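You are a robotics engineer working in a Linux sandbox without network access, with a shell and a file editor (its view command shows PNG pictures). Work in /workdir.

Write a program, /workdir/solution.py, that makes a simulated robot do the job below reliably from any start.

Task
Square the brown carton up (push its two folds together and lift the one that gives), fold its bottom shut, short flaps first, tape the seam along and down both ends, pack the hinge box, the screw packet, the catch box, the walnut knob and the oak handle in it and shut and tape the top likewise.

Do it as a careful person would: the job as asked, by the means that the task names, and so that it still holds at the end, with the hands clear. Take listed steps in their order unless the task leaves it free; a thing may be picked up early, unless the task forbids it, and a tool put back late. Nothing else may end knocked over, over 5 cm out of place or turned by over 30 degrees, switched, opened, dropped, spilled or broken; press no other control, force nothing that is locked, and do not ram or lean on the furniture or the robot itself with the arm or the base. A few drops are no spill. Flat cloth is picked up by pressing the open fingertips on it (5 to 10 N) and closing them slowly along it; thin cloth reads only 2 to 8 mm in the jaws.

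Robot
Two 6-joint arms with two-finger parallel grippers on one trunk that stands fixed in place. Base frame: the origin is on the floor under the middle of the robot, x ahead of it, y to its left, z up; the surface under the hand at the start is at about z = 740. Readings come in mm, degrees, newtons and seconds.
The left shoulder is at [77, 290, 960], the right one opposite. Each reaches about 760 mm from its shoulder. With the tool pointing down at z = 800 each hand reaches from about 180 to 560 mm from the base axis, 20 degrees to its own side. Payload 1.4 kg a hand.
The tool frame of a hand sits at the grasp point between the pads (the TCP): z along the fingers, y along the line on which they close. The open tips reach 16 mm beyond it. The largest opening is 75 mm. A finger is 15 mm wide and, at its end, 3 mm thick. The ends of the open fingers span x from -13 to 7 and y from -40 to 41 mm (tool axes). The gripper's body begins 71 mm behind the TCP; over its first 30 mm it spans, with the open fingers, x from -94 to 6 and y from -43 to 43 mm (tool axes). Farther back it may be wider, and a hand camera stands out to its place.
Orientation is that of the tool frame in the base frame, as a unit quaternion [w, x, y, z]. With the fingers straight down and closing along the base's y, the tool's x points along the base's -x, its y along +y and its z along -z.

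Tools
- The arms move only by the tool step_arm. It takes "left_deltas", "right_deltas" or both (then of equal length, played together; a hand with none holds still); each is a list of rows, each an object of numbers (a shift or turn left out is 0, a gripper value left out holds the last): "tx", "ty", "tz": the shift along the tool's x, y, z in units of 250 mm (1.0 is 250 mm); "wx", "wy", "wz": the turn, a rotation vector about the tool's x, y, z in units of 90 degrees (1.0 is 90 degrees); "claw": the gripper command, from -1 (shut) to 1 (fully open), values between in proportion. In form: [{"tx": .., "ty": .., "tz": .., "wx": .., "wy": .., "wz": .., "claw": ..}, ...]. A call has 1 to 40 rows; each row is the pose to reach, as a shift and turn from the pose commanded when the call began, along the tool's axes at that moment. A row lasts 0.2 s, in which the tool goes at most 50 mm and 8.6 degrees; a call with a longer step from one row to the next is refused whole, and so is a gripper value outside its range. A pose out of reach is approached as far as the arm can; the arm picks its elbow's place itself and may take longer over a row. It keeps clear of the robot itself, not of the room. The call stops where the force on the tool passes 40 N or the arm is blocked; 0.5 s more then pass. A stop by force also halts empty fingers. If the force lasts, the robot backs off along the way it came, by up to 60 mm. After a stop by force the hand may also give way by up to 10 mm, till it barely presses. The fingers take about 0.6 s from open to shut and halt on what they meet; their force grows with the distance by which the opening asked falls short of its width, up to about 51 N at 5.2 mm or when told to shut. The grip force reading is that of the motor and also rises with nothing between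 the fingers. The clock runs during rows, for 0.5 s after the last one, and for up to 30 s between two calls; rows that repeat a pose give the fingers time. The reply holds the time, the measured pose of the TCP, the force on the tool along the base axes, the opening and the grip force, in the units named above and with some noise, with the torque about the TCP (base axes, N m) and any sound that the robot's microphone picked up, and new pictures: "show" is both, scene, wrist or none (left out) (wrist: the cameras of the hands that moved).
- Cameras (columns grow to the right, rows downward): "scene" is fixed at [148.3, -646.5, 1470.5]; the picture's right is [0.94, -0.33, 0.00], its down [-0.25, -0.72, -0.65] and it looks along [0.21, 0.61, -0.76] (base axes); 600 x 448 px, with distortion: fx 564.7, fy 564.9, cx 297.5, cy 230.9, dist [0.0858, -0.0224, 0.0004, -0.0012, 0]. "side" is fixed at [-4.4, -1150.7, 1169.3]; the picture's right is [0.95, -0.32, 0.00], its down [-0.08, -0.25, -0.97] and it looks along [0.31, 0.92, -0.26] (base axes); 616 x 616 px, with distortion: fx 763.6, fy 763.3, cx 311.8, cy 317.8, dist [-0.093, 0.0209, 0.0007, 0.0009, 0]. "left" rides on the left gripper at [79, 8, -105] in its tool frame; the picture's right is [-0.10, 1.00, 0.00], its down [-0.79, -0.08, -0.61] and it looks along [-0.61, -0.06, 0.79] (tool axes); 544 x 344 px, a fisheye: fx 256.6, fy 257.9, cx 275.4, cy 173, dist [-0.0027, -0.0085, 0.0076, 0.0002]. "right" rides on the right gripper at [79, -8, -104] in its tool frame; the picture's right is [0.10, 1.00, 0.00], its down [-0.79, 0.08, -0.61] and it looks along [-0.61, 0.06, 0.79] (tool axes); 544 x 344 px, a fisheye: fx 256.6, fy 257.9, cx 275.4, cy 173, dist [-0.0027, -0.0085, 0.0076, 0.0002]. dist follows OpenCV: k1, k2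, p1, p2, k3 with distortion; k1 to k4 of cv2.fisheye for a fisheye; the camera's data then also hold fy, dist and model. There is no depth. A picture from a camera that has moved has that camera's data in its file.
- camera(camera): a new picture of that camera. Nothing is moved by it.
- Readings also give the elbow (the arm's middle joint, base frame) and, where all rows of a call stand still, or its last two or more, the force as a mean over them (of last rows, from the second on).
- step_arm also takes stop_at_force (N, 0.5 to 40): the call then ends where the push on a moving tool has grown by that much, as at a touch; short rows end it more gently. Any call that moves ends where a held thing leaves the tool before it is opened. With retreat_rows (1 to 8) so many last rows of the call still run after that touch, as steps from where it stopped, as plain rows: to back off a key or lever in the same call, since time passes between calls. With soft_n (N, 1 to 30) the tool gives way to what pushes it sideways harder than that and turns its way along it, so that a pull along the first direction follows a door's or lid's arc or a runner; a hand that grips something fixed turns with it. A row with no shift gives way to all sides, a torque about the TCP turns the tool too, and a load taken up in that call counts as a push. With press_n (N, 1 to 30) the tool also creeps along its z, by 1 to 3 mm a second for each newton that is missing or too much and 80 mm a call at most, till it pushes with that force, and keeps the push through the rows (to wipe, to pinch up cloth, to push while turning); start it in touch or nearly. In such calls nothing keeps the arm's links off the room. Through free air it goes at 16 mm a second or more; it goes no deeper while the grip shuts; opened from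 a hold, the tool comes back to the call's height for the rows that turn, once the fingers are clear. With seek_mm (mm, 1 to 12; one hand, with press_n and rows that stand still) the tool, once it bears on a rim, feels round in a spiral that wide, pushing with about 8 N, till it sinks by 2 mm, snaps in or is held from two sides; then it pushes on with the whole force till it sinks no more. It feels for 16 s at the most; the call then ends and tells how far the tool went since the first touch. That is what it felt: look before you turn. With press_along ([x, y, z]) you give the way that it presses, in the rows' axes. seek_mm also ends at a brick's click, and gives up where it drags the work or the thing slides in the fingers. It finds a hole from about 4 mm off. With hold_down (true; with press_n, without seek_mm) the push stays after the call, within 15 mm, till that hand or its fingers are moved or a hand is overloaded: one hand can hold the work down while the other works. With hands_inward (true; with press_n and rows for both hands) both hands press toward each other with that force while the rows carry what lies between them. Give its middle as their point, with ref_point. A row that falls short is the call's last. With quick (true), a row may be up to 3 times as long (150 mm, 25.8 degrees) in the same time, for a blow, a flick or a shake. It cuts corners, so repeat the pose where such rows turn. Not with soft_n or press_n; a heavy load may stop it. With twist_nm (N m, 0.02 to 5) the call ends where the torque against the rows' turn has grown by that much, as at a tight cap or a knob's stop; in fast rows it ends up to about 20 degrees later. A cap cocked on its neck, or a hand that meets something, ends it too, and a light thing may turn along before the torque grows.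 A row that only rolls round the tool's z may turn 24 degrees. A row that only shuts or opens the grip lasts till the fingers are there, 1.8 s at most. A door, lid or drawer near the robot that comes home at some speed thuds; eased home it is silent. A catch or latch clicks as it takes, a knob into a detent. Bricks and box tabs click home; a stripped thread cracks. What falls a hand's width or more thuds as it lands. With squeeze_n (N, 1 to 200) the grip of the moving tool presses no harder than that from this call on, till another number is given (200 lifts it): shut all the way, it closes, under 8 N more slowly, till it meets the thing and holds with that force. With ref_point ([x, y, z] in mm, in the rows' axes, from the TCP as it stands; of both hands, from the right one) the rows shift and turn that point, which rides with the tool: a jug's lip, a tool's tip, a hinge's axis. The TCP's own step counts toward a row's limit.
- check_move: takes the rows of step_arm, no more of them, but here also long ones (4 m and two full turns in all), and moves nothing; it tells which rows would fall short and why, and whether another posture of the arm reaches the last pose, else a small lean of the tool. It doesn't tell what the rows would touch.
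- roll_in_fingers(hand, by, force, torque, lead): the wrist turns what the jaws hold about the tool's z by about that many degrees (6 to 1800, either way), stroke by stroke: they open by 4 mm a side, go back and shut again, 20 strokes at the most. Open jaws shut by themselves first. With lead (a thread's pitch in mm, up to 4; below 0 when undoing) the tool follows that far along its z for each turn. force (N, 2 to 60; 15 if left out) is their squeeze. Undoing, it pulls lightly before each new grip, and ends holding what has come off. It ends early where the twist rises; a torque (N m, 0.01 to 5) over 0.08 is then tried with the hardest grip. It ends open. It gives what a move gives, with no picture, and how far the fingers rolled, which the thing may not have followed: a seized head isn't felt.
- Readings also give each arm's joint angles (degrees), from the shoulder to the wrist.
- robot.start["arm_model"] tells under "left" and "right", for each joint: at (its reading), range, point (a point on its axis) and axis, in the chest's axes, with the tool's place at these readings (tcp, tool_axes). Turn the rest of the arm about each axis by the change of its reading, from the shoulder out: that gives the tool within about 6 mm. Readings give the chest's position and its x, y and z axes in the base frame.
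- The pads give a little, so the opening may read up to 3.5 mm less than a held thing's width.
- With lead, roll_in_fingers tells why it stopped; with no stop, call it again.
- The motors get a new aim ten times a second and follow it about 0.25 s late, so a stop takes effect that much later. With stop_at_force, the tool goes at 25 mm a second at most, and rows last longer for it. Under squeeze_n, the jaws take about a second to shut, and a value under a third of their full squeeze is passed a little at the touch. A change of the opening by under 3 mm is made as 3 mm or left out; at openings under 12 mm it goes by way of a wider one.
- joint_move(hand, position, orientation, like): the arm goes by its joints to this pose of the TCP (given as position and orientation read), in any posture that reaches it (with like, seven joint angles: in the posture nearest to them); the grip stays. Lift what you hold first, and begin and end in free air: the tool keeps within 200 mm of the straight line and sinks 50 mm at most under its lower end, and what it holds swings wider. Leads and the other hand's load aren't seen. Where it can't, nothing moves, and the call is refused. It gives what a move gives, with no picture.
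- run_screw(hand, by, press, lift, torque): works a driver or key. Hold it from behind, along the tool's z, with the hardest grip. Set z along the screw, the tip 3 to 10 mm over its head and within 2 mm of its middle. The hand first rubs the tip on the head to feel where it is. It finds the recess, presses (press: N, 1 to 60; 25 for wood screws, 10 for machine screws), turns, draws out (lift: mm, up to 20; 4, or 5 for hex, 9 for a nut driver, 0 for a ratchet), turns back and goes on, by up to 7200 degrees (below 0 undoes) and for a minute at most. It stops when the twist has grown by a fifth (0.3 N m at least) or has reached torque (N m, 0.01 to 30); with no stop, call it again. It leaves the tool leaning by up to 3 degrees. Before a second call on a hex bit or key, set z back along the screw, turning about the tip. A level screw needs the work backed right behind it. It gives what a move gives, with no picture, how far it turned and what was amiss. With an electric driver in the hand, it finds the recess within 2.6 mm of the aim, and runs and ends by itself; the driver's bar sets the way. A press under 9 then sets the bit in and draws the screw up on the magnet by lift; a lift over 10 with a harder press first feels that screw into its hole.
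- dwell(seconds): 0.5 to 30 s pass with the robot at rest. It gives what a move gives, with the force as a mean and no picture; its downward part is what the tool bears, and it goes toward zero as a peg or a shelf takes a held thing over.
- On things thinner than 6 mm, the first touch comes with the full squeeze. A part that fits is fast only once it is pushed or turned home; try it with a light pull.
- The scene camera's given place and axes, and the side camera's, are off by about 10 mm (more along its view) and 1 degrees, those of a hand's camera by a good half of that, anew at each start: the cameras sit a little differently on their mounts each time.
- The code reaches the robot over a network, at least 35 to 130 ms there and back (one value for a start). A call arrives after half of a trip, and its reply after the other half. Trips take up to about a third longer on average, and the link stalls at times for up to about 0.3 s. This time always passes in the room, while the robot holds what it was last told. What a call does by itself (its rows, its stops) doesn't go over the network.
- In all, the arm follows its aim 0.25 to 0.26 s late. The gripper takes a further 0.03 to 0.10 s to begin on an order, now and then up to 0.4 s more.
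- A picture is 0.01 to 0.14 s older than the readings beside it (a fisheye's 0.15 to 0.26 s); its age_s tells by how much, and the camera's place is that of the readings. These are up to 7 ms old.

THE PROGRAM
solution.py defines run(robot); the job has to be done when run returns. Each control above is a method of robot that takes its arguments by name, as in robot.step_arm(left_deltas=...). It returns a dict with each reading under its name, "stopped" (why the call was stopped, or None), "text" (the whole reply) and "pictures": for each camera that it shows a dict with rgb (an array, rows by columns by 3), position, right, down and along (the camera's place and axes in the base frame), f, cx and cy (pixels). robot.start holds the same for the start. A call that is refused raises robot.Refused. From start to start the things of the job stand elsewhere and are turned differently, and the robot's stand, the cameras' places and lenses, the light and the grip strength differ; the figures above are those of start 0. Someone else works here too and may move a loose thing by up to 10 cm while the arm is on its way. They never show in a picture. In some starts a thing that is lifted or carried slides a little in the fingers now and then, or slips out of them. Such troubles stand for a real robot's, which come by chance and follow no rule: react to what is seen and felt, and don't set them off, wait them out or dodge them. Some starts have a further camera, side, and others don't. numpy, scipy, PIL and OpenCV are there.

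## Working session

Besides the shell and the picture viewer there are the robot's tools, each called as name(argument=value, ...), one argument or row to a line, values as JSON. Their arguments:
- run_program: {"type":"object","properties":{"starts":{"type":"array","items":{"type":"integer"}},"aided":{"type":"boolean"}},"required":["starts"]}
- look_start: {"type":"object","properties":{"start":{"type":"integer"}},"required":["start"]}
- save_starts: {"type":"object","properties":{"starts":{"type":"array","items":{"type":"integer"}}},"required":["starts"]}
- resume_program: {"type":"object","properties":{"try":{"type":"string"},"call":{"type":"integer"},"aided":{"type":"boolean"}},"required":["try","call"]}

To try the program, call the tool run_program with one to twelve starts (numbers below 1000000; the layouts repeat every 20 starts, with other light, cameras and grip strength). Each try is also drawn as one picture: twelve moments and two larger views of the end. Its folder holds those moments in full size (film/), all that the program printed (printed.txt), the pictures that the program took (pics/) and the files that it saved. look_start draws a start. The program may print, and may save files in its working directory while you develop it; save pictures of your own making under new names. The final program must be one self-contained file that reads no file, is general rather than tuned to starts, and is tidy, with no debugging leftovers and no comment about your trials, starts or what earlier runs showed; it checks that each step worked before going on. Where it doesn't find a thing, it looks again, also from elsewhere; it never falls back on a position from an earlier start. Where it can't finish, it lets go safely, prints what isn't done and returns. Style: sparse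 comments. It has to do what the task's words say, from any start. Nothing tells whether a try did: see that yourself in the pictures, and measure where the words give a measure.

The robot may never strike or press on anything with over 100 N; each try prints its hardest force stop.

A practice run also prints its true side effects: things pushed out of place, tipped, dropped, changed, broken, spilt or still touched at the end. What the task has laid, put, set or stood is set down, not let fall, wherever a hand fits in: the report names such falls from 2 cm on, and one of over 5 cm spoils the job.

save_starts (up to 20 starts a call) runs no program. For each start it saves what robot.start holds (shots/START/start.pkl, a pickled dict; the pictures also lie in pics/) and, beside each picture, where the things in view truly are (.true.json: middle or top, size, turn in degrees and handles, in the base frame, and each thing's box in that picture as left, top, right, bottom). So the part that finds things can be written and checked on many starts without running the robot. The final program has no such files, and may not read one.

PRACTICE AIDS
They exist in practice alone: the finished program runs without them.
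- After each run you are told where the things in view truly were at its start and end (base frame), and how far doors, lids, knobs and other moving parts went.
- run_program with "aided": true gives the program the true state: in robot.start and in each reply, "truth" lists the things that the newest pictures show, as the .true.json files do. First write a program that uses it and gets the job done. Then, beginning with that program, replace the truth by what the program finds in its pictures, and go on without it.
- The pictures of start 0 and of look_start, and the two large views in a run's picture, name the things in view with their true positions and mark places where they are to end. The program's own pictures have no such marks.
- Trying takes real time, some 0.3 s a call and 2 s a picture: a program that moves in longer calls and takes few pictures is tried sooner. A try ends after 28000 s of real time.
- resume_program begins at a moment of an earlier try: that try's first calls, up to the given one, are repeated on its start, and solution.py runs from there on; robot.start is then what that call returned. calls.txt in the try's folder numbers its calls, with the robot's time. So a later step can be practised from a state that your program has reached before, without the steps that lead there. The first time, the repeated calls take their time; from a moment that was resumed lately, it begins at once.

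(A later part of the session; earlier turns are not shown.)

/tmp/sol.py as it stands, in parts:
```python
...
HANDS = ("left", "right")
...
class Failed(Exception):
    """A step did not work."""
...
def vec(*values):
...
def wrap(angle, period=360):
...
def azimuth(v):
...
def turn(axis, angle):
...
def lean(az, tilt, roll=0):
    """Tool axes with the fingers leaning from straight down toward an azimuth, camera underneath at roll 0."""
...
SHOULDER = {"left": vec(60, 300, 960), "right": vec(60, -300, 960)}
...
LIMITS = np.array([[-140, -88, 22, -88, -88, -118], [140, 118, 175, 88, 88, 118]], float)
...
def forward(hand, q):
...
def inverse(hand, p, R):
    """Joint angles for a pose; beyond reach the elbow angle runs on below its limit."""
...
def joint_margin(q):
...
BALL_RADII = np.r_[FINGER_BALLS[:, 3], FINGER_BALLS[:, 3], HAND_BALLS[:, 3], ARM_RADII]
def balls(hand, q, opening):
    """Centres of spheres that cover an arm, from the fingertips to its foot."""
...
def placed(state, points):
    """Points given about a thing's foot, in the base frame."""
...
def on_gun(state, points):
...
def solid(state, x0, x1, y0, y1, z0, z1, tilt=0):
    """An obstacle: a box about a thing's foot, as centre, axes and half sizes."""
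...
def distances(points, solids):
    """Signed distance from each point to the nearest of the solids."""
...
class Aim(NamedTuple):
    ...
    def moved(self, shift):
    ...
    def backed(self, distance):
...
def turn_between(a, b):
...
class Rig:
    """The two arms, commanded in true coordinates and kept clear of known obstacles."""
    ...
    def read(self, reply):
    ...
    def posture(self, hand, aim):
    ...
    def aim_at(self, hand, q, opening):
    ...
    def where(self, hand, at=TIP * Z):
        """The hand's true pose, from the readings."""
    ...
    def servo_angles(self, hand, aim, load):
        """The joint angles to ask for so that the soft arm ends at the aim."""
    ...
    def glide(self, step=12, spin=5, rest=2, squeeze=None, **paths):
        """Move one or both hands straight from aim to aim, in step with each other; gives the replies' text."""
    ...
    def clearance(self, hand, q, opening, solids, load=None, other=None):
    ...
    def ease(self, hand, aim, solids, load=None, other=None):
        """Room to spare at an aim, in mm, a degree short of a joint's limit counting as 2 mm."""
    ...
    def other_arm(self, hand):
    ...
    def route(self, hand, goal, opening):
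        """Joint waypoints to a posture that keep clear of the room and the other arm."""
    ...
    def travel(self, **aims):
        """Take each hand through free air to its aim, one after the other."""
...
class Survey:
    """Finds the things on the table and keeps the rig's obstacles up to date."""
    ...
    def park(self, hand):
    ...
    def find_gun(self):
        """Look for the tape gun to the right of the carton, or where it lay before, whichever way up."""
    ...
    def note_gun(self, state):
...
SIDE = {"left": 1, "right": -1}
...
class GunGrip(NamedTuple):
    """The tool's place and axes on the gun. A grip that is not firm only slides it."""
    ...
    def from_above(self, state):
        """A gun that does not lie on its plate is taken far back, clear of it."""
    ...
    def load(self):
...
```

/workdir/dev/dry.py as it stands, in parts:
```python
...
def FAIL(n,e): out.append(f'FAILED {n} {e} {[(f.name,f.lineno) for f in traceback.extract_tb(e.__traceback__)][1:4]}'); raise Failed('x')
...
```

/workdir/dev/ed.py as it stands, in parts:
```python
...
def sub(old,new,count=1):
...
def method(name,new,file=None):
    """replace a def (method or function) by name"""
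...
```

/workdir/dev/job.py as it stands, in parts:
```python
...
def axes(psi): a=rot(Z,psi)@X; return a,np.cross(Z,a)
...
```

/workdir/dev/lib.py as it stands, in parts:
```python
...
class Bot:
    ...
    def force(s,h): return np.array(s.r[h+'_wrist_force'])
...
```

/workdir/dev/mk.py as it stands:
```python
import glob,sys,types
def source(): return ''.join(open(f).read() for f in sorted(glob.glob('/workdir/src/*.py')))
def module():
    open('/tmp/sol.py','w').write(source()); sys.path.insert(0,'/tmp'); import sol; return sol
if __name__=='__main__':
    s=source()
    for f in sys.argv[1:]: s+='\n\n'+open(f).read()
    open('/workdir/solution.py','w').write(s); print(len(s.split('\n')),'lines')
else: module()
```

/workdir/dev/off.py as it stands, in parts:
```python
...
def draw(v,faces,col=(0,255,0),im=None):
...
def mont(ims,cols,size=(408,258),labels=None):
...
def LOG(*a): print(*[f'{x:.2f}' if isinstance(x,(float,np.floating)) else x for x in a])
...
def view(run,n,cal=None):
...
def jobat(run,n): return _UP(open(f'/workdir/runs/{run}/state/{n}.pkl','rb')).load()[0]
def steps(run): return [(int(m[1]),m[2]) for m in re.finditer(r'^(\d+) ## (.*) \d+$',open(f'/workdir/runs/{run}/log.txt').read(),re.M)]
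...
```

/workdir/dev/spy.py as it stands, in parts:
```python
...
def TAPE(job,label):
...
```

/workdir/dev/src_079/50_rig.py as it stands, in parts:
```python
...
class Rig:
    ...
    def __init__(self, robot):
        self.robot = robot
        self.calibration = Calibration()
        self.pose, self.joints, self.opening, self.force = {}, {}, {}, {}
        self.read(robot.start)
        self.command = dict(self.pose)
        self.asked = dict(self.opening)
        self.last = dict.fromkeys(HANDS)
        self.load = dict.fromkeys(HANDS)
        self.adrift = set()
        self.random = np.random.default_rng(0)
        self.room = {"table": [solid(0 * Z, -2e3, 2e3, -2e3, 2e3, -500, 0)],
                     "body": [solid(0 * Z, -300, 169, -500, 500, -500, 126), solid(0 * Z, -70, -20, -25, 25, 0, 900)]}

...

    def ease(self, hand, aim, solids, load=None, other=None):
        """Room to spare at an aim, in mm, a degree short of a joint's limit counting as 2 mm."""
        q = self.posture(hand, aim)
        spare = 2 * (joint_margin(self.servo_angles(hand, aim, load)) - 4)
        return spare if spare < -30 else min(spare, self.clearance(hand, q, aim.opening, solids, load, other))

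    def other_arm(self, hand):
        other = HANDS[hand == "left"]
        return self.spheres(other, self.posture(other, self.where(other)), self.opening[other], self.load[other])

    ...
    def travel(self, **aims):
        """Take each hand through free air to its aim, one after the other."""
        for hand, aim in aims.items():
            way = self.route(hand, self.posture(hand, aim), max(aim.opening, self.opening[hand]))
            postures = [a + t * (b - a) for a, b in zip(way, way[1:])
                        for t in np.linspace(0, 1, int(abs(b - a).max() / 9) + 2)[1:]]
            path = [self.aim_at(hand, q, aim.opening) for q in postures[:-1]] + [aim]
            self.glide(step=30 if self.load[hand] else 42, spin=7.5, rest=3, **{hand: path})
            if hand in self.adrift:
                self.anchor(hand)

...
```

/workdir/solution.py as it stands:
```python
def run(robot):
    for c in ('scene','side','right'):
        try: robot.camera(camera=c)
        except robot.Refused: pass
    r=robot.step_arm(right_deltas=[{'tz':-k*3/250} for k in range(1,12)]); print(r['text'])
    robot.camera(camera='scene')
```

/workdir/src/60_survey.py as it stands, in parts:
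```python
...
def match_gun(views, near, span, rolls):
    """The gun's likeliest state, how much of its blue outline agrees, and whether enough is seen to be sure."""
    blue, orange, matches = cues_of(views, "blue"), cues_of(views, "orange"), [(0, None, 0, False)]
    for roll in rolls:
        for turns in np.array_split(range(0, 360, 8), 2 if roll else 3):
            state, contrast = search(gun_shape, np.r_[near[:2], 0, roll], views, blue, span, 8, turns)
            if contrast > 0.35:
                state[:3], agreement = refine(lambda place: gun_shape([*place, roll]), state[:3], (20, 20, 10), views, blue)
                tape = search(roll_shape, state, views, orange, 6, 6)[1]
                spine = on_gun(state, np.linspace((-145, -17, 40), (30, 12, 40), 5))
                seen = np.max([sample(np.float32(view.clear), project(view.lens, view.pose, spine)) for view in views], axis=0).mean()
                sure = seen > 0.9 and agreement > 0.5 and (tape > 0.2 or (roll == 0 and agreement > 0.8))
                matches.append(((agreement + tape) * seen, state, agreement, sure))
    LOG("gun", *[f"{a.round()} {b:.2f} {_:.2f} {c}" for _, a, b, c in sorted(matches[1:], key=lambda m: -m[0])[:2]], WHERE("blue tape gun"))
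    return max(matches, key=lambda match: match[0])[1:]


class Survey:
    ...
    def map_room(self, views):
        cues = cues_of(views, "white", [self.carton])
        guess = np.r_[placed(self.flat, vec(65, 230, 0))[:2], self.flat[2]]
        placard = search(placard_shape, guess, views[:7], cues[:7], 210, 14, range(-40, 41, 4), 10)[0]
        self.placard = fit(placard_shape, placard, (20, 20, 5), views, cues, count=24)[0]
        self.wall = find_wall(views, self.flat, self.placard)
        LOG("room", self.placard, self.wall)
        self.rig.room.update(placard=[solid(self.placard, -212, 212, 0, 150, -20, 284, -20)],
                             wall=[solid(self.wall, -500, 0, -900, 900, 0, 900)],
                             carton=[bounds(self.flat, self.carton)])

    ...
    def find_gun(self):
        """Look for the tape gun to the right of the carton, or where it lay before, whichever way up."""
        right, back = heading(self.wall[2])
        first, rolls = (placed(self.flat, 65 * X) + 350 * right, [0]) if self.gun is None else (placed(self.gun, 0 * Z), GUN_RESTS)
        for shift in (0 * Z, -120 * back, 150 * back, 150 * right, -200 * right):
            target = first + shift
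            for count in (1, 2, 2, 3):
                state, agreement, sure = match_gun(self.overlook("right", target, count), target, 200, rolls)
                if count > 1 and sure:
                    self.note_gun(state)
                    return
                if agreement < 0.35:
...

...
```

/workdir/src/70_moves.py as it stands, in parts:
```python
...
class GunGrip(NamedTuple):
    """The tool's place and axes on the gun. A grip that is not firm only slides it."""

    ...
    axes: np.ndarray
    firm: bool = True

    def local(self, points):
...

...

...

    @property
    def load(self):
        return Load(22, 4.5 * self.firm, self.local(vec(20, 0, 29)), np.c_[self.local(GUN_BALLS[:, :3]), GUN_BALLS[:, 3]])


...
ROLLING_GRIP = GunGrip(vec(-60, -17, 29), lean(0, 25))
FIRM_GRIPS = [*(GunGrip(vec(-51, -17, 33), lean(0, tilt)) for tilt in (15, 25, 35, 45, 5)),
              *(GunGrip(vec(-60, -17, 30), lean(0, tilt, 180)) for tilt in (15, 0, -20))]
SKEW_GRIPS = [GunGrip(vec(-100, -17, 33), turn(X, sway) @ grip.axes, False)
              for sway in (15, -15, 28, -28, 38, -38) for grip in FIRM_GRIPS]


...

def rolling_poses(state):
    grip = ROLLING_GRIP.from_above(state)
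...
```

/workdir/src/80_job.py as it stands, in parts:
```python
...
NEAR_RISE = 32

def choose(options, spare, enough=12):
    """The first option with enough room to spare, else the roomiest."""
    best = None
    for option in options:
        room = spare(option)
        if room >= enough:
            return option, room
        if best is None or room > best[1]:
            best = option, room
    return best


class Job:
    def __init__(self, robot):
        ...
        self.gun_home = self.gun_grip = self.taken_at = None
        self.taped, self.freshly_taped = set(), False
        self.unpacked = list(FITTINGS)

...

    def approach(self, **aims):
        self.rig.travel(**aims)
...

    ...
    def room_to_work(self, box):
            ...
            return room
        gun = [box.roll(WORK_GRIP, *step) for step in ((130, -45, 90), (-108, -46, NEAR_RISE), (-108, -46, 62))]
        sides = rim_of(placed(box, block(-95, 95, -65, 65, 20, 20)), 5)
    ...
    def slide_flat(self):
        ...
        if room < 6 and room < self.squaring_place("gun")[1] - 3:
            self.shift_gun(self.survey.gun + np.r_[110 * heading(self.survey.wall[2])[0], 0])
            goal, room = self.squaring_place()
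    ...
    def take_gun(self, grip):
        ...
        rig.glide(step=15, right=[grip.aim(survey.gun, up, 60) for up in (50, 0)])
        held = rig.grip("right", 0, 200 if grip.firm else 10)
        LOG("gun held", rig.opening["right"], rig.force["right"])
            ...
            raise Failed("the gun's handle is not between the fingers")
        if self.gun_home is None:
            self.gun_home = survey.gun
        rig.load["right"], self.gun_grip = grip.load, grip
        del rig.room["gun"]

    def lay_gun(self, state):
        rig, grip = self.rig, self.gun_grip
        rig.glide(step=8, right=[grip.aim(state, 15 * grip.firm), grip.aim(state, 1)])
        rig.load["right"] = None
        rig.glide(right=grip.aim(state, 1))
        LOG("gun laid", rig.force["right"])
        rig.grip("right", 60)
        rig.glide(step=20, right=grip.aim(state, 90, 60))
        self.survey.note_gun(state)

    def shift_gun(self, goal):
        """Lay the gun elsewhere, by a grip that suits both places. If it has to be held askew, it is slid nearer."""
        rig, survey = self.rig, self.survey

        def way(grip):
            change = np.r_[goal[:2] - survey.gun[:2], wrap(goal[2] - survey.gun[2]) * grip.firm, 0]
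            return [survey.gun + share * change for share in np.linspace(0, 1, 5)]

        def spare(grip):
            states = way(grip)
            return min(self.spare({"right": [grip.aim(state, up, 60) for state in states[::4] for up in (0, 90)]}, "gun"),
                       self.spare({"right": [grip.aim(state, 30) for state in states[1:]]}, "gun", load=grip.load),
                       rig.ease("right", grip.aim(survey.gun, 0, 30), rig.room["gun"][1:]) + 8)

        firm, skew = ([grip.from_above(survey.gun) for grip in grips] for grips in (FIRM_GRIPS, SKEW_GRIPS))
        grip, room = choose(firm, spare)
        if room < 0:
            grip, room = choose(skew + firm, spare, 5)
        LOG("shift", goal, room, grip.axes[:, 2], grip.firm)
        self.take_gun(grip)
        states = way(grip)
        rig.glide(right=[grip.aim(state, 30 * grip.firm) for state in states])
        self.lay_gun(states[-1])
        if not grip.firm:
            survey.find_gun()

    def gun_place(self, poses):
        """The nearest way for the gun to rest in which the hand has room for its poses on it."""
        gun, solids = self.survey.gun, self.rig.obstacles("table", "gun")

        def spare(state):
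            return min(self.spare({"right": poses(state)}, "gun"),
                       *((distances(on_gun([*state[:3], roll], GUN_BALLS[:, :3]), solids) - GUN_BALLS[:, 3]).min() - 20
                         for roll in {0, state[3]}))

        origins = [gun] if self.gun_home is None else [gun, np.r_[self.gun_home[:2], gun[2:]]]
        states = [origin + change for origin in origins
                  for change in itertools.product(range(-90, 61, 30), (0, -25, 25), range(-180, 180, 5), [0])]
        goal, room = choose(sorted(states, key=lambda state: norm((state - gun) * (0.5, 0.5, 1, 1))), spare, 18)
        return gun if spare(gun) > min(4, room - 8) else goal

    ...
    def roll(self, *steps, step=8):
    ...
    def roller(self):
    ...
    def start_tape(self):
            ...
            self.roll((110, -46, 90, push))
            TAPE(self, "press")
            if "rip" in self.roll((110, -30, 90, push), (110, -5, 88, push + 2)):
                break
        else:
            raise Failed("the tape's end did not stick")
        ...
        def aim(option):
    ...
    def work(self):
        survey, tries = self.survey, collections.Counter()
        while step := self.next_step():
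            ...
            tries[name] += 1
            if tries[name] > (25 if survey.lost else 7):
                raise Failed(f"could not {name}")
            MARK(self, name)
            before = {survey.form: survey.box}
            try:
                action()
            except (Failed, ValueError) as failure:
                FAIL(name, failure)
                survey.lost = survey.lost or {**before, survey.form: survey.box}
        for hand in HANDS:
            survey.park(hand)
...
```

View /workdir/v/m.png

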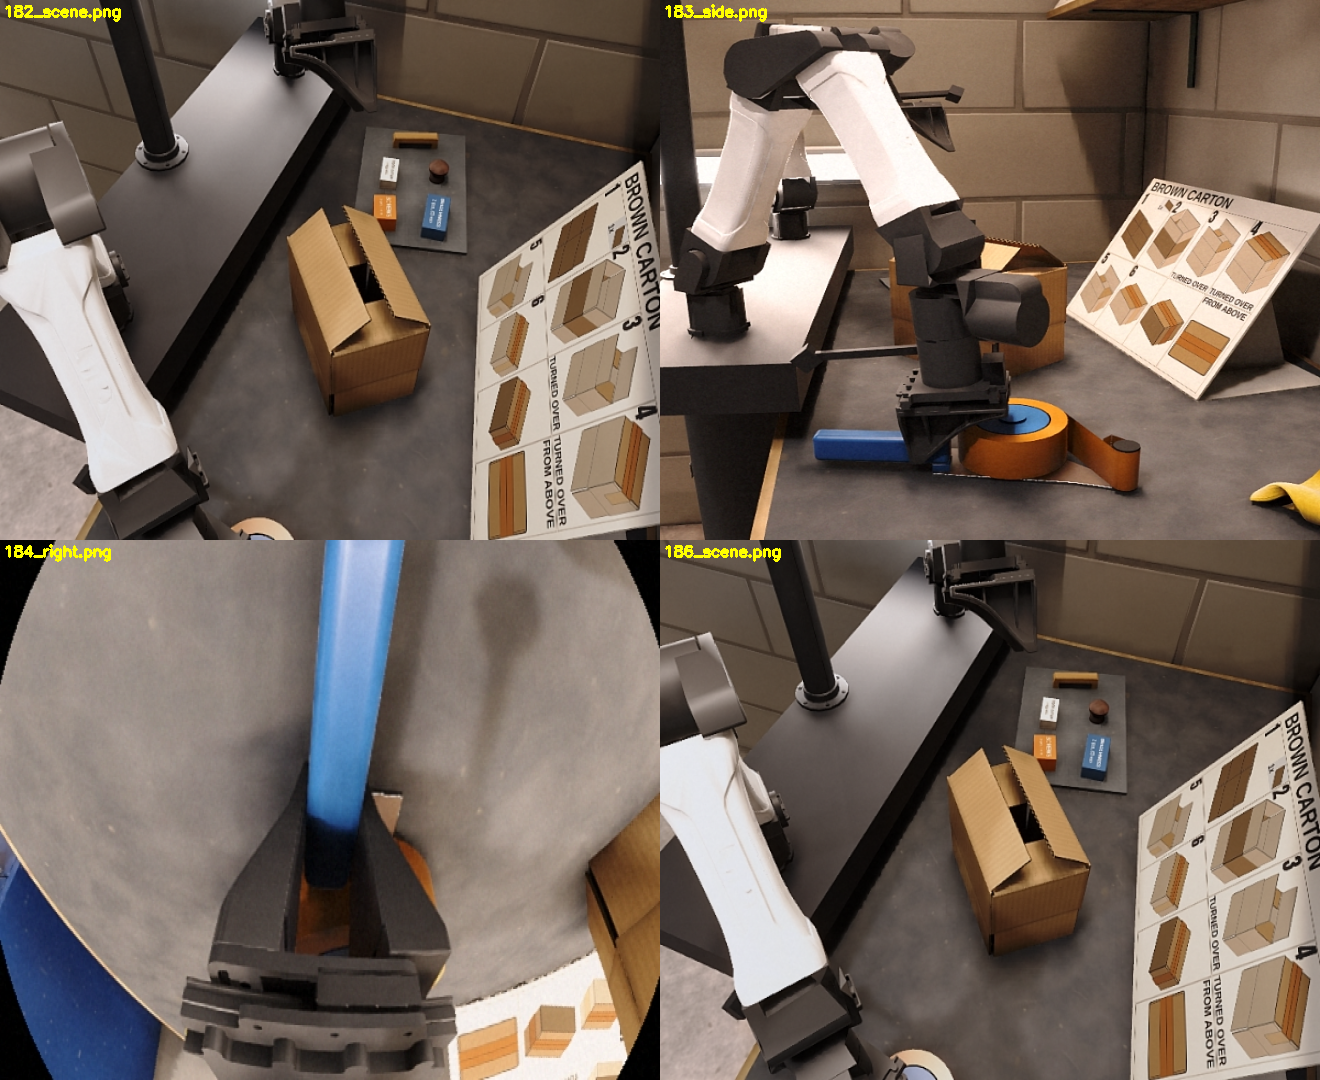

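```bash
cd /workdir && cat > /tmp/probe.py <<'E'
import pickle
def run(robot):
    rig=Rig(robot); rng=np.random.default_rng(2); out=[]; S=Survey(rig)
    for hand,idle in (HANDS,HANDS[::-1]):
        S.park(idle); rig.travel(**{idle:rig.aim_at(idle,vec(30*SIDE[idle],-20,108,70,0,0),75)}); rig.travel(**{hand:rig.aim_at(hand,vec(-40*SIDE[hand],0,108,50,0,0),0)})
        for k in range(700 if hand=='right' else 450):
            mast=k%3>0 if hand=='right' else k%3==0
            while True:
                if mast:
                    q=rng.uniform(LIMITS[0]+8,LIMITS[1]-8); q[0]=-SIDE[hand]*rng.uniform(60,110); q[1]=rng.uniform(-30,30); q[2]=rng.uniform(100,160); q[4]=SIDE[hand]*rng.uniform(10,80); p,R=forward(hand,q)
                else:
                    p=vec(rng.uniform(150,380),SIDE[hand]*rng.uniform(-150,600),rng.uniform(745,960))
                    R=lean(azimuth(p-SHOULDER[hand])+rng.uniform(-110,110),rng.uniform(-15,80),rng.uniform(-110,110)); q=inverse(hand,p,R)
                if joint_margin(q)<8: continue
                c=balls(hand,q,0); g=distances(c[:-3],[rig.room['body'][mast]])-BALL_RADII[:-3]
                p2=p+(vec(70,0,0) if mast else vec(70,0,60))
                if -10<g.min()<28 and joint_margin(inverse(hand,p2,R))>6 and rig.clearance(hand,q,0,[rig.room['body'][1-mast]],other=rig.other_arm(hand))>30: break
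            p0,R0=rig.command[hand]
            rows=[np.r_[R0.T@(a-p0)/250,R0.T@turn_between(R0,R)/90,-1] for a in (p2,p)]
            try: t=robot.check_move(**{hand+'_deltas':[dict(zip("tx ty tz wx wy wz claw".split(),r.tolist())) for r in rows]})['text']
            except robot.Refused as e: t='REF '+str(e)
            out.append((hand,q,t,mast))
    pickle.dump(out,open('probe.pkl','wb'))
E
python3 dev/mk.py /tmp/probe.py
```

```text
2120 lines
```

run_program(
  starts=[0],
  aided=true,
)

```text
start 0: the program ran to its end; ended at 100 s after 1156 calls; force stops 0; side effects: none; picture: runs/092_start0/film.png
truly, at the start (base frame, mm): brown carton middle [326.0, -127.0, 742.0], turned -79.0 degrees; hinge box middle [421.0, 144.0, 761.0], turned -81.0 degrees; brown carton inside top [284.0, -135.0, 808.0], turned -79.0 degrees; screw packet middle [331.0, 116.0, 763.0], turned -70.0 degrees; catch box middle [307.0, 216.0, 759.0], turned -77.0 degrees; walnut knob middle [395.0, 251.0, 765.0], turned -165.0 degrees; oak handle middle [327.0, 321.0, 760.0], turned -159.0 degrees; fittings board middle [354.0, 220.0, 744.0], turned -165.0 degrees; brown carton left wall middle [320.0, -97.0, 748.0], turned to 2.0 degrees (shut 90.0, open 0.0); brown carton left bottom flap middle [244.0, -112.0, 748.0], turned to 0.0 degrees (shut 90.0, open 0.0); brown carton front bottom flap middle [246.0, -142.0, 742.0], turned to 0.0 degrees (shut 90.0, open 0.0); brown carton back wall middle [349.0, -255.0, 750.0], turned to 178.0 degrees (shut 90.0, open 0.0); brown carton back bottom flap middle [269.0, -270.0, 750.0], turned to 0.0 degrees (shut 90.0, open 0.0); brown carton left top flap middle [396.0, -83.0, 748.0], turned to 0.0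 degrees (shut 90.0, open 0.0); brown carton front top flap middle [406.0, -112.0, 742.0], turned to 0.0 degrees (shut 90.0, open 0.0); brown carton right wall middle [355.0, -285.0, 744.0], turned to 2.0 degrees (shut 90.0, open 0.0)
truly, at the end (base frame, mm): brown carton middle [326.0, -127.0, 742.0], turned -79.0 degrees; hinge box middle [421.0, 144.0, 761.0], turned -81.0 degrees; brown carton inside top [284.0, -135.0, 808.0], turned -79.0 degrees; screw packet middle [331.0, 116.0, 763.0], turned -70.0 degrees; catch box middle [307.0, 216.0, 759.0], turned -77.0 degrees; walnut knob middle [395.0, 251.0, 765.0], turned -165.0 degrees; oak handle middle [327.0, 321.0, 760.0], turned -159.0 degrees; brown carton left wall middle [320.0, -97.0, 748.0], turned to 2.0 degrees (shut 90.0, open 0.0); brown carton left bottom flap middle [244.0, -112.0, 748.0], turned to 0.0 degrees (shut 90.0, open 0.0); brown carton left top flap middle [396.0, -83.0, 748.0], turned to 0.0 degrees (shut 90.0, open 0.0); brown carton front bottom flap middle [246.0, -142.0, 742.0], turned to 0.0 degrees (shut 90.0, open 0.0); brown carton front top flap middle [406.0, -112.0, 742.0], turned to 0.0 degrees (shut 90.0, open 0.0); brown carton back wall middle [349.0, -255.0, 750.0], turned to 178.0 degrees (shut 90.0, open 0.0); brown carton back bottom flap middle [269.0, -270.0, 750.0], turned to 0.0 degrees (shut 90.0, open 0.0); brown carton back top flap middle [429.0, -240.0, 750.0], turned to 0.0 degrees (shut 90.0, open 0.0); brown carton right wall middle [355.0, -285.0, 744.0], turned to 2.0 degrees (shut 90.0, open 0.0)
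truly, parts that move: brown carton left wall turns from 90 (shut) to 0 (open) degrees: 2 at the start, 2 to 2 on the way, 2 at the end; brown carton left bottom flap turns from 90 (shut) to 0 (open) degrees: 0 at the start, 0 to 0 on the way, 0 at the end; brown carton front bottom flap turns from 90 (shut) to 0 (open) degrees: 0 at the start, 0 to 0 on the way, 0 at the end; brown carton back wall turns from 90 (shut) to 0 (open) degrees: 178 at the start, 178 to 178 on the way, 178 at the end; brown carton back bottom flap turns from 90 (shut) to 0 (open) degrees: 0 at the start, 0 to 0 on the way, 0 at the end; brown carton left top flap turns from 90 (shut) to 0 (open) degrees: 0 at the start, 0 to 0 on the way, 0 at the end; brown carton front top flap turns from 90 (shut) to 0 (open) degrees: 0 at the start, 0 to 0 on the way, 0 at the end; brown carton right wall turns from 90 (shut) to 0 (open) degrees: 2 at the start, 2 to 2 on the way, 2 at the end
```

```bash
cd /workdir && cat > /tmp/a.py <<'E'
from off import *
from scipy.optimize import minimize
A=[d for d in pickle.load(open('/workdir/runs/092_start0/probe.pkl','rb')) if 'REF' not in d[2] and 'row 1' not in d[2] and ('short' not in d[2] or "robot's body" in d[2])]
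G=np.array([0,1,2,3,4,5]*2+[6,6,7,7,8,9,10,11,12,13,13,13,14,14,14])
for mast in (0,1):
  D=[d for d in A if d[3]==mast]; y=np.array(['short' in d[2] for d in D]); print(len(y),y.sum())
  for op in (0,75):
    C=np.array([balls(d[0],d[1],op)[:-3] for d in D])
    def gaps(p):
        B=[solid(0*Z,p[1],p[0],-p[2],p[2],0,p[3])] if mast else [solid(0*Z,-300,p[0],-p[3],p[3],p[2],p[1])]
        return distances(C.reshape(-1,3),B).reshape(len(C),-1)-BALL_RADII[:-3]-p[4:][G]
    def loss(p): g=gaps(p).min(1); return np.minimum(np.logaddexp(0,np.where(y,g,-g)/2),5).sum()+0.01*(p[4:]**2).sum()
    p0=np.r_[(-20,-70,25,900) if mast else (165,118,60,430),np.zeros(15)]
    g=gaps(p0); o=np.argsort(-g.min(1)*y)[:10]; print('  nominal bad top',[(int(g[i].argmin()),round(g[i].min())) for i in o])
    r=minimize(loss,p0,method='Powell')
    g=gaps(r.x).min(1); print(op,round(r.fun),r.x,((g<0)!=y).sum(),np.sort(g[y])[-5:],np.sort(g[~y])[:5])
E
dev/py /tmp/a.py
```

```text
528 38
  nominal bad top [(17, 11), (10, 3), (8, 2), (17, 2), (5, 2), (4, 1), (1, 1), (1, 1), (17, 1), (17, 0)]
0 41 [165.  117.8  59.4 412.8  -0.1   0.1   3.4  -1.5   2.4   4.7  -7.3   0.7  -2.9  -1.3  -1.9  -0.   -1.4   0.   -0. ] 16 [ 1.8  2.1  2.2  3.2 12.7] [-4.3 -3.8 -2.2 -1.3 -0.9]
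  nominal bad top [(6, 15), (17, 11), (17, 2), (5, 1), (17, 1), (17, 0), (0, -25), (17, 32), (20, 22), (17, 24)]
75 114 [141.9 111.3  85.6 341.5  -9.9 -11.1  -0.1  -1.1   0.1   6.8  -0.   -0.    0.    5.9  -0.   -0.   -0.   -0.   -0. ] 30 [23.  31.9 33.5 36.9 38.3] [-13.5  -2.4  -0.8  -0.5  -0.4]
606 91
  nominal bad top [(12, 23), (18, 12), (19, 9), (19, 6), (17, 5), (17, 5), (17, 5), (17, 4), (17, 4), (19, 4)]
0 112 [-30.5 -67.3  18.5 900.   -0.    0.   -0.   -0.   -0.    0.    7.4   9.    7.7   9.4   6.4   4.2   6.4  -0.   -0. ] 46 [ 6.3  7.1  7.8 14.1 28.2] [-6.1 -5.4 -5.3 -5.1 -4.2]
  nominal bad top [(4, 16), (18, 12), (19, 9), (19, 6), (17, 5), (17, 5), (17, 5), (17, 4), (17, 4), (19, 4)]
75 114 [-32.3 -66.8  17.3 900.   -3.   -1.8  -3.   -0.   -8.1  -4.    9.2  10.8   9.6  10.9   8.3   6.1   8.3   0.    0. ] 46 [ 6.5  6.8  7.6 13.8 28.5] [-6.4 -5.7 -5.5 -4.5 -4. ]
```

```bash
cd /workdir && grep -B1 "left hand held slipped" runs/0[6-8]*/log.txt | grep -v "^--" | sed -E 's/.*runs\/([0-9]+_start[0-9]+).*stopped in (row [0-9]+).*/\1 \2/; s/.*FAILED (.*) what.*\[\((.*), \(.glide.*/   \1 \2/' | paste - - | cut -c1-120; grep -h " hang " runs/08*/log.txt | awk '{printf "%s ", $3}'; echo; grep -h -A3 "turn the top up" runs/08[89]*/log.txt | grep " pinch " | awk '{printf "%s%s%s ", $3,$4,$5}'; echo; for f in runs/08[89]*/log.txt; do echo -n "${f:5:12} "; grep -B1 -m1 "## turn the top up" $f | head -1 | cut -c1-75; done
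```

```text
runs/070_start2/log.txt-336 failed | C[473, -41, 790] y-45 t90 bb90? fb90 lb97 rb97 bt-1? ft-7 lt1 rt0 lw87 rw87 	   END
073_start16 row 15	   turn the top up 'upend', 1534)
075_start16 row 15	   turn the top up 'upend', 1555)
075_start18 row 6	   pack the oak handle 'pack', 1839), ('pick', 1827)
079_start45 row 14	   pack the catch box 'pack', 1881), ('approach', 1332), ('travel', 824)
runs/088_start64/log.txt-263 held 28.80 [-5.4 -2.1 22.1]	   pack the hinge box 'pack', 1960), ('pick', 1946)
089_start100 row 12	   turn the top up 'upend', 1640)
089_start112 row 5	   pack the screw packet 'pack', 1967), ('pick', 1953)
089_start114 row 14	   turn the top up 'upend', 1640)
089_start114 row 5	   pack the hinge box 'pack', 1967), ('pick', 1953)
089_start119 row 13	   turn the top up 'upend', 1640)
3.00 2.90 2.80 2.90 2.90 2.90 2.90 2.90 2.90 2.90 2.80 2.90 2.60 3.00 3.00 2.90 2.70 2.70 2.90 2.80 3.00 2.90 2.90 2.80 2.90 2.90 
(55,35,-20) (55,35,-20) (55,35,-20) (55,35,-20) (55,35,-20) (55,35,-20) (55,35,-20) (45,35,-20) (55,35,-20) (55,35,-20) (55,35,-20) (55,35,-20) (55,35,-20) 
088_start61/ 213 box [ 410.  -139.1  -74.3    3.4   -2.7   -2.3   -9.1    0.7] 0.85 | [ 
088_start62/ 245 box [ 401.5 -135.5  -73.5    3.   -12.7   -4.2   -6.8   -4.6] 0.83 | [ 
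088_start63/ 262 box [ 416.4 -146.1  -76.9    1.9   -2.7   -8.6   -9.1    1.3] 0.86 | [ 
088_start64/ 239 box [ 392.5 -119.5  -77.5    3.1   -2.3   -2.7   -8.9   -0.4] 0.83 | [ 
088_start70/ 233 box [ 414.9 -139.   -77.    -0.2   -3.9   -8.3   -6.1    1.2] 0.86 | [ 
088_start72/ 088_start73/ 237 box [ 416.  -109.6  -68.8    4.     1.4   -1.2   -6.3   -8.7] 0.78 | [ 
088_start78/ 241 box [ 397.9 -110.2  -72.2    2.6   -4.8   -2.2   -7.5    0.8] 0.82 | [ 
089_start100 259 box [ 365.1 -138.6  -76.2    3.4   -6.3   -2.9   -7.2   -2.1] 0.93  
089_start105 219 box [ 413.4 -118.   -69.3    3.4   -9.1   -5.7   -7.3   -3.4] 0.85  
089_start106 089_start110 214 box [ 419.6 -134.5  -72.8    3.2   -1.5   -3.    -9.     1.3] 0.80  
089_start112 247 box [ 387.3 -100.   -67.1    3.3   -7.1   -2.2   -5.8   -1.1] 0.83  
089_start114 225 box [ 404.2 -136.7  -74.3   -0.6  -12.5   -5.2   -5.1   -2.4] 0.89  
089_start116 089_start119 286 box [ 383.3 -130.3  -68.5   -4.2   -9.4   -3.9   -7.7    0. ] 0.91  
```

```bash
cd /workdir && cp -r src dev/src_089 && cat > /tmp/e.py <<'E'
from ed import *
sub('''        for hand, aim in aims.items():
            way = self.route(''','''        for hand, aim in aims.items():
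            if aim.opening < self.asked[hand] - 30:
                self.grip(hand, aim.opening)
            way = self.route(''')
method('ease','''    def ease(self, hand, aim, solids, load=None, other=None):
        """Room to spare at an aim and its command, in mm, a degree short of a joint's limit counting as 2 mm."""
        asked = self.servo_angles(hand, aim, load)
        spare = 2 * (joint_margin(asked) - 4)
        if spare < -30:
            return spare
        guard = distances(balls(hand, asked, aim.opening), self.room["body"]) - BALL_RADII
        return min(spare, guard[:-3].min(), self.clearance(hand, self.posture(hand, aim), aim.opening, solids, load, other))
''')
sub("solid(0 * Z, -300, 169, -500, 500, -500, 126), solid(0 * Z, -70, -20, -25, 25, 0, 900)","solid(0 * Z, -300, 169, -460, 460, -500, 124), solid(0 * Z, -70, -17, -28, 28, 0, 900)")
sub("for step in ((130, -45, 90), (-108, -46, NEAR_RISE), (-108, -46, 62))]","for step in ((130, -45, 90), (-116, 5, 35), (-108, -46, NEAR_RISE), (-108, -46, 62))]")
sub('''                sure = seen > 0.9 and agreement > 0.5 and (tape > 0.2 or (roll == 0 and agreement > 0.8))''',
'''                sure = seen > 0.9 and (agreement > max(0.5, 0.9 - tape) and tape > 0.2 or agreement > 0.8 and roll == 0)''')
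sub("for shift in (0 * Z, -120 * back, 150 * back, 150 * right, -200 * right):","for shift in (0 * Z, 150 * back, -120 * back, 150 * right, -200 * right, 130 * (back - right), 150 * (back + right)):")
sub("wall=[solid(self.wall, -500, 0, -900, 900, 0, 900)],","""wall=[solid(self.wall, -500, 0, -900, 900, 0, 900),
                                   solid([*self.placard[:2], self.wall[2]], -900, 900, 170, 600, 0, 900)],""")
# gun grips
sub('''    """The tool's place and axes on the gun. A grip that is not firm only slides it."""''','''    """The tool's place and axes on the gun."""''')
sub("    firm: bool = True\n","")
sub("4.5 * self.firm","4.5")
sub('''FIRM_GRIPS = [*(GunGrip(vec(-51, -17, 33), lean(0, tilt)) for tilt in (15, 25, 35, 45, 5)),
              *(GunGrip(vec(-60, -17, 30), lean(0, tilt, 180)) for tilt in (15, 0, -20))]
SKEW_GRIPS = [GunGrip(vec(-100, -17, 33), turn(X, sway) @ grip.axes, False)
              for sway in (15, -15, 28, -28, 38, -38) for grip in FIRM_GRIPS]
''','''SHIFTING_GRIPS = [*(GunGrip(vec(-53, -17, 33), lean(0, tilt)) for tilt in (15, 25, 35, 45, 5)),
                  *(GunGrip(vec(-60, -17, 30), lean(0, tilt, 180)) for tilt in (15, 0, -20))]
''')
sub('''def rolling_poses(state):''','''def swinging_poses(state, angle, along, tilt, swing, roll):
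    """The shut fingertips come down beside the handle and push it round the roll."""
    centre, handle = on_gun(state, np.array([[40, 0, 29], [along, -17, 29]]))
    points = [centre + turn(Z, part) @ (handle - centre) - min(12, handle[2] - TABLE - 8) * Z
              for part in np.linspace(-18 * np.sign(angle), angle, 5)]
    aims = [Aim(point, lean(azimuth(point - SHOULDER["right"]) + swing, tilt, roll), 0) for point in points]
    return [aims[0].backed(45).moved(45 * Z), *aims, aims[-1].backed(45).moved(45 * Z)]


def rolling_poses(state):''')
sub('''        held = rig.grip("right", 0, 200 if grip.firm else 10)''','''        held = rig.grip("right", 0, 200)''')
method('lay_gun','''    def lay_gun(self, state):
        rig, grip = self.rig, self.gun_grip
        for up in (17, 12, 8, 4, 1):
            rig.glide(step=8, right=grip.aim(state, up))
            if rig.force["right"][2] > 6:
                break
        LOG("gun laid", up, rig.force["right"])
        rig.load["right"] = None
        rig.glide(right=grip.aim(state, up))
        rig.grip("right", 60)
        rig.glide(step=20, right=grip.aim(state, 90, 60))
        self.survey.note_gun(state)
''')
method('shift_gun','''    def shift_gun(self, goal):
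        """Lay the gun at a goal, or as far toward it as one grip allows."""
        rig, survey = self.rig, self.survey

        def way(shares):
            change = np.r_[shares[0] * (goal[:2] - survey.gun[:2]), shares[1] * wrap(goal[2] - survey.gun[2]), 0]
            return np.linspace(survey.gun, survey.gun + change, 5)

        def spare(option):
            states, grip = way(option[0]), option[1]
            return min(self.spare({"right": [grip.aim(state, up, 60) for state in states[::4] for up in (0, 90)]}, "gun"),
                       self.spare({"right": [grip.aim(state, 30) for state in states[2:]]}, "gun", load=grip.load),
                       rig.ease("right", grip.aim(survey.gun, 0, 30), rig.room["gun"][1:]) + 8)

        options = itertools.product(((1, 1), (1, 0.5), (0.5, 0.5)), [grip.from_above(survey.gun) for grip in SHIFTING_GRIPS])
        (shares, grip), room = self.choose(options, lambda option: min(spare(option), 99 if min(option[0]) == 1 else 1))
        LOG("shift", goal, room, shares, grip.axes[:, 2])
        if room < 0:
            self.swing_gun()
        else:
            self.take_gun(grip)
            states = way(shares)
            rig.glide(step=8, right=[grip.aim(state, 30) for state in states])
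            self.lay_gun(states[-1])

    def swing_gun(self):
        """Turn a gun that cannot be gripped as it lies, till its handle points toward the arm."""
        rig, gun = self.rig, self.survey.gun
        wanted = wrap(azimuth(placed(gun, 0 * Z) - SHOULDER["right"]) - gun[2])
        angles = np.sign(wanted) * vec(np.clip(abs(wanted) - 10, 25, 70), 30, -70, -30)

        def spare(option):
            poses = swinging_poses(gun, *option)
            return min(self.spare({"right": poses[:2]}), self.spare({"right": poses[2:]}, "gun", also=rig.room["gun"][1:2]))

        options = itertools.product(angles, (-100, -70), (20, 32, 44, 8, 56), (0, -25, 25), (0, -80, 80))
        option, room = self.choose(options, spare, 4)
        LOG("swing", vec(*option), room)
        first, *rest = swinging_poses(gun, *option)
        rig.travel(right=first)
        rig.glide(step=7, right=rest)
        self.survey.note_gun(gun + (0, 0, option[0], 0))
        self.survey.find_gun()
''')
sub('''        if self.gun_home is None:
            self.gun_home = survey.gun
''','''        if self.gun_home is None:
            self.gun_home = survey.gun
''')
sub('''def choose(options, spare, enough=12):
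    """The first option with enough room to spare, else the roomiest."""
    best = None
    for option in options:
        room = spare(option)
        if room >= enough:
            return option, room
        if best is None or room > best[1]:
            best = option, room
    return best


''','')
import re
p='/workdir/src/80_job.py'; s=open(p).read(); s=re.sub(r'(?<![.\w])choose\(','self.choose(',s); open(p,'w').write(s)
sub('''    def approach(self, **aims):''','''    def choose(self, options, spare, enough=12):
        """The first option with enough room to spare, else the roomiest. A step that has failed asks for more."""
        best = None
        for option in options:
            room = spare(option)
            if room >= enough + self.wariness:
                return option, room
            if best is None or room > best[1]:
                best = option, room
        return best

    def approach(self, **aims):''')
sub("        self.taped, self.freshly_taped = set(), False\n","        self.taped, self.freshly_taped, self.wariness = set(), False, 0\n")
sub("survey, tries = self.survey, collections.Counter()","survey, tries, failures = self.survey, collections.Counter(), collections.Counter()")
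sub('''            before = {survey.form: survey.box}
''','''            before, self.wariness = {survey.form: survey.box}, 5 * failures[name]
''')
sub('''                FAIL(name, failure)
''','''                FAIL(name, failure)
                failures[name] += 1
''')
sub("if tries[name] > (25 if survey.lost else 7):","if tries[name] > 25 or failures[name] > 6:")
sub('''            TAPE(self, "press")
''','''            TAPE(self, "press")
            if self.roller()[0] < 92:
                raise Failed("the carton gave way to the gun")
''')
E
dev/py /tmp/e.py; cat > /tmp/a.py <<'E'
from off import *
ims=[]
for run in ('089_start116','089_start106','089_start110'):
    J=jobat(run,steps(run)[1][0]); S=J.survey
    n=[int(l.split()[0]) for l in open(f'/workdir/runs/{run}/log.txt') if ' gun [' in l][1]
    sc=[int(f[-13:-10]) for f in sorted(glob.glob(f'/workdir/runs/{run}/views/*_scene.pkl'))][1]
    v=view(run,sc); im=None
    for d,c in ((120,(0,255,0)),(170,(0,0,255)),(220,(255,0,0))):
        im=draw(v,placed([*S.placard[:2],S.wall[2]],np.array([[[x,d,0],[x+100,d,0],[x+100,d,0],[x,d,0]] for x in range(-600,600,100)])),c,im)
    ims.append(im)
mont(ims,3,(500,373))
E
dev/py /tmp/a.py
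```

```text
(no output)
```

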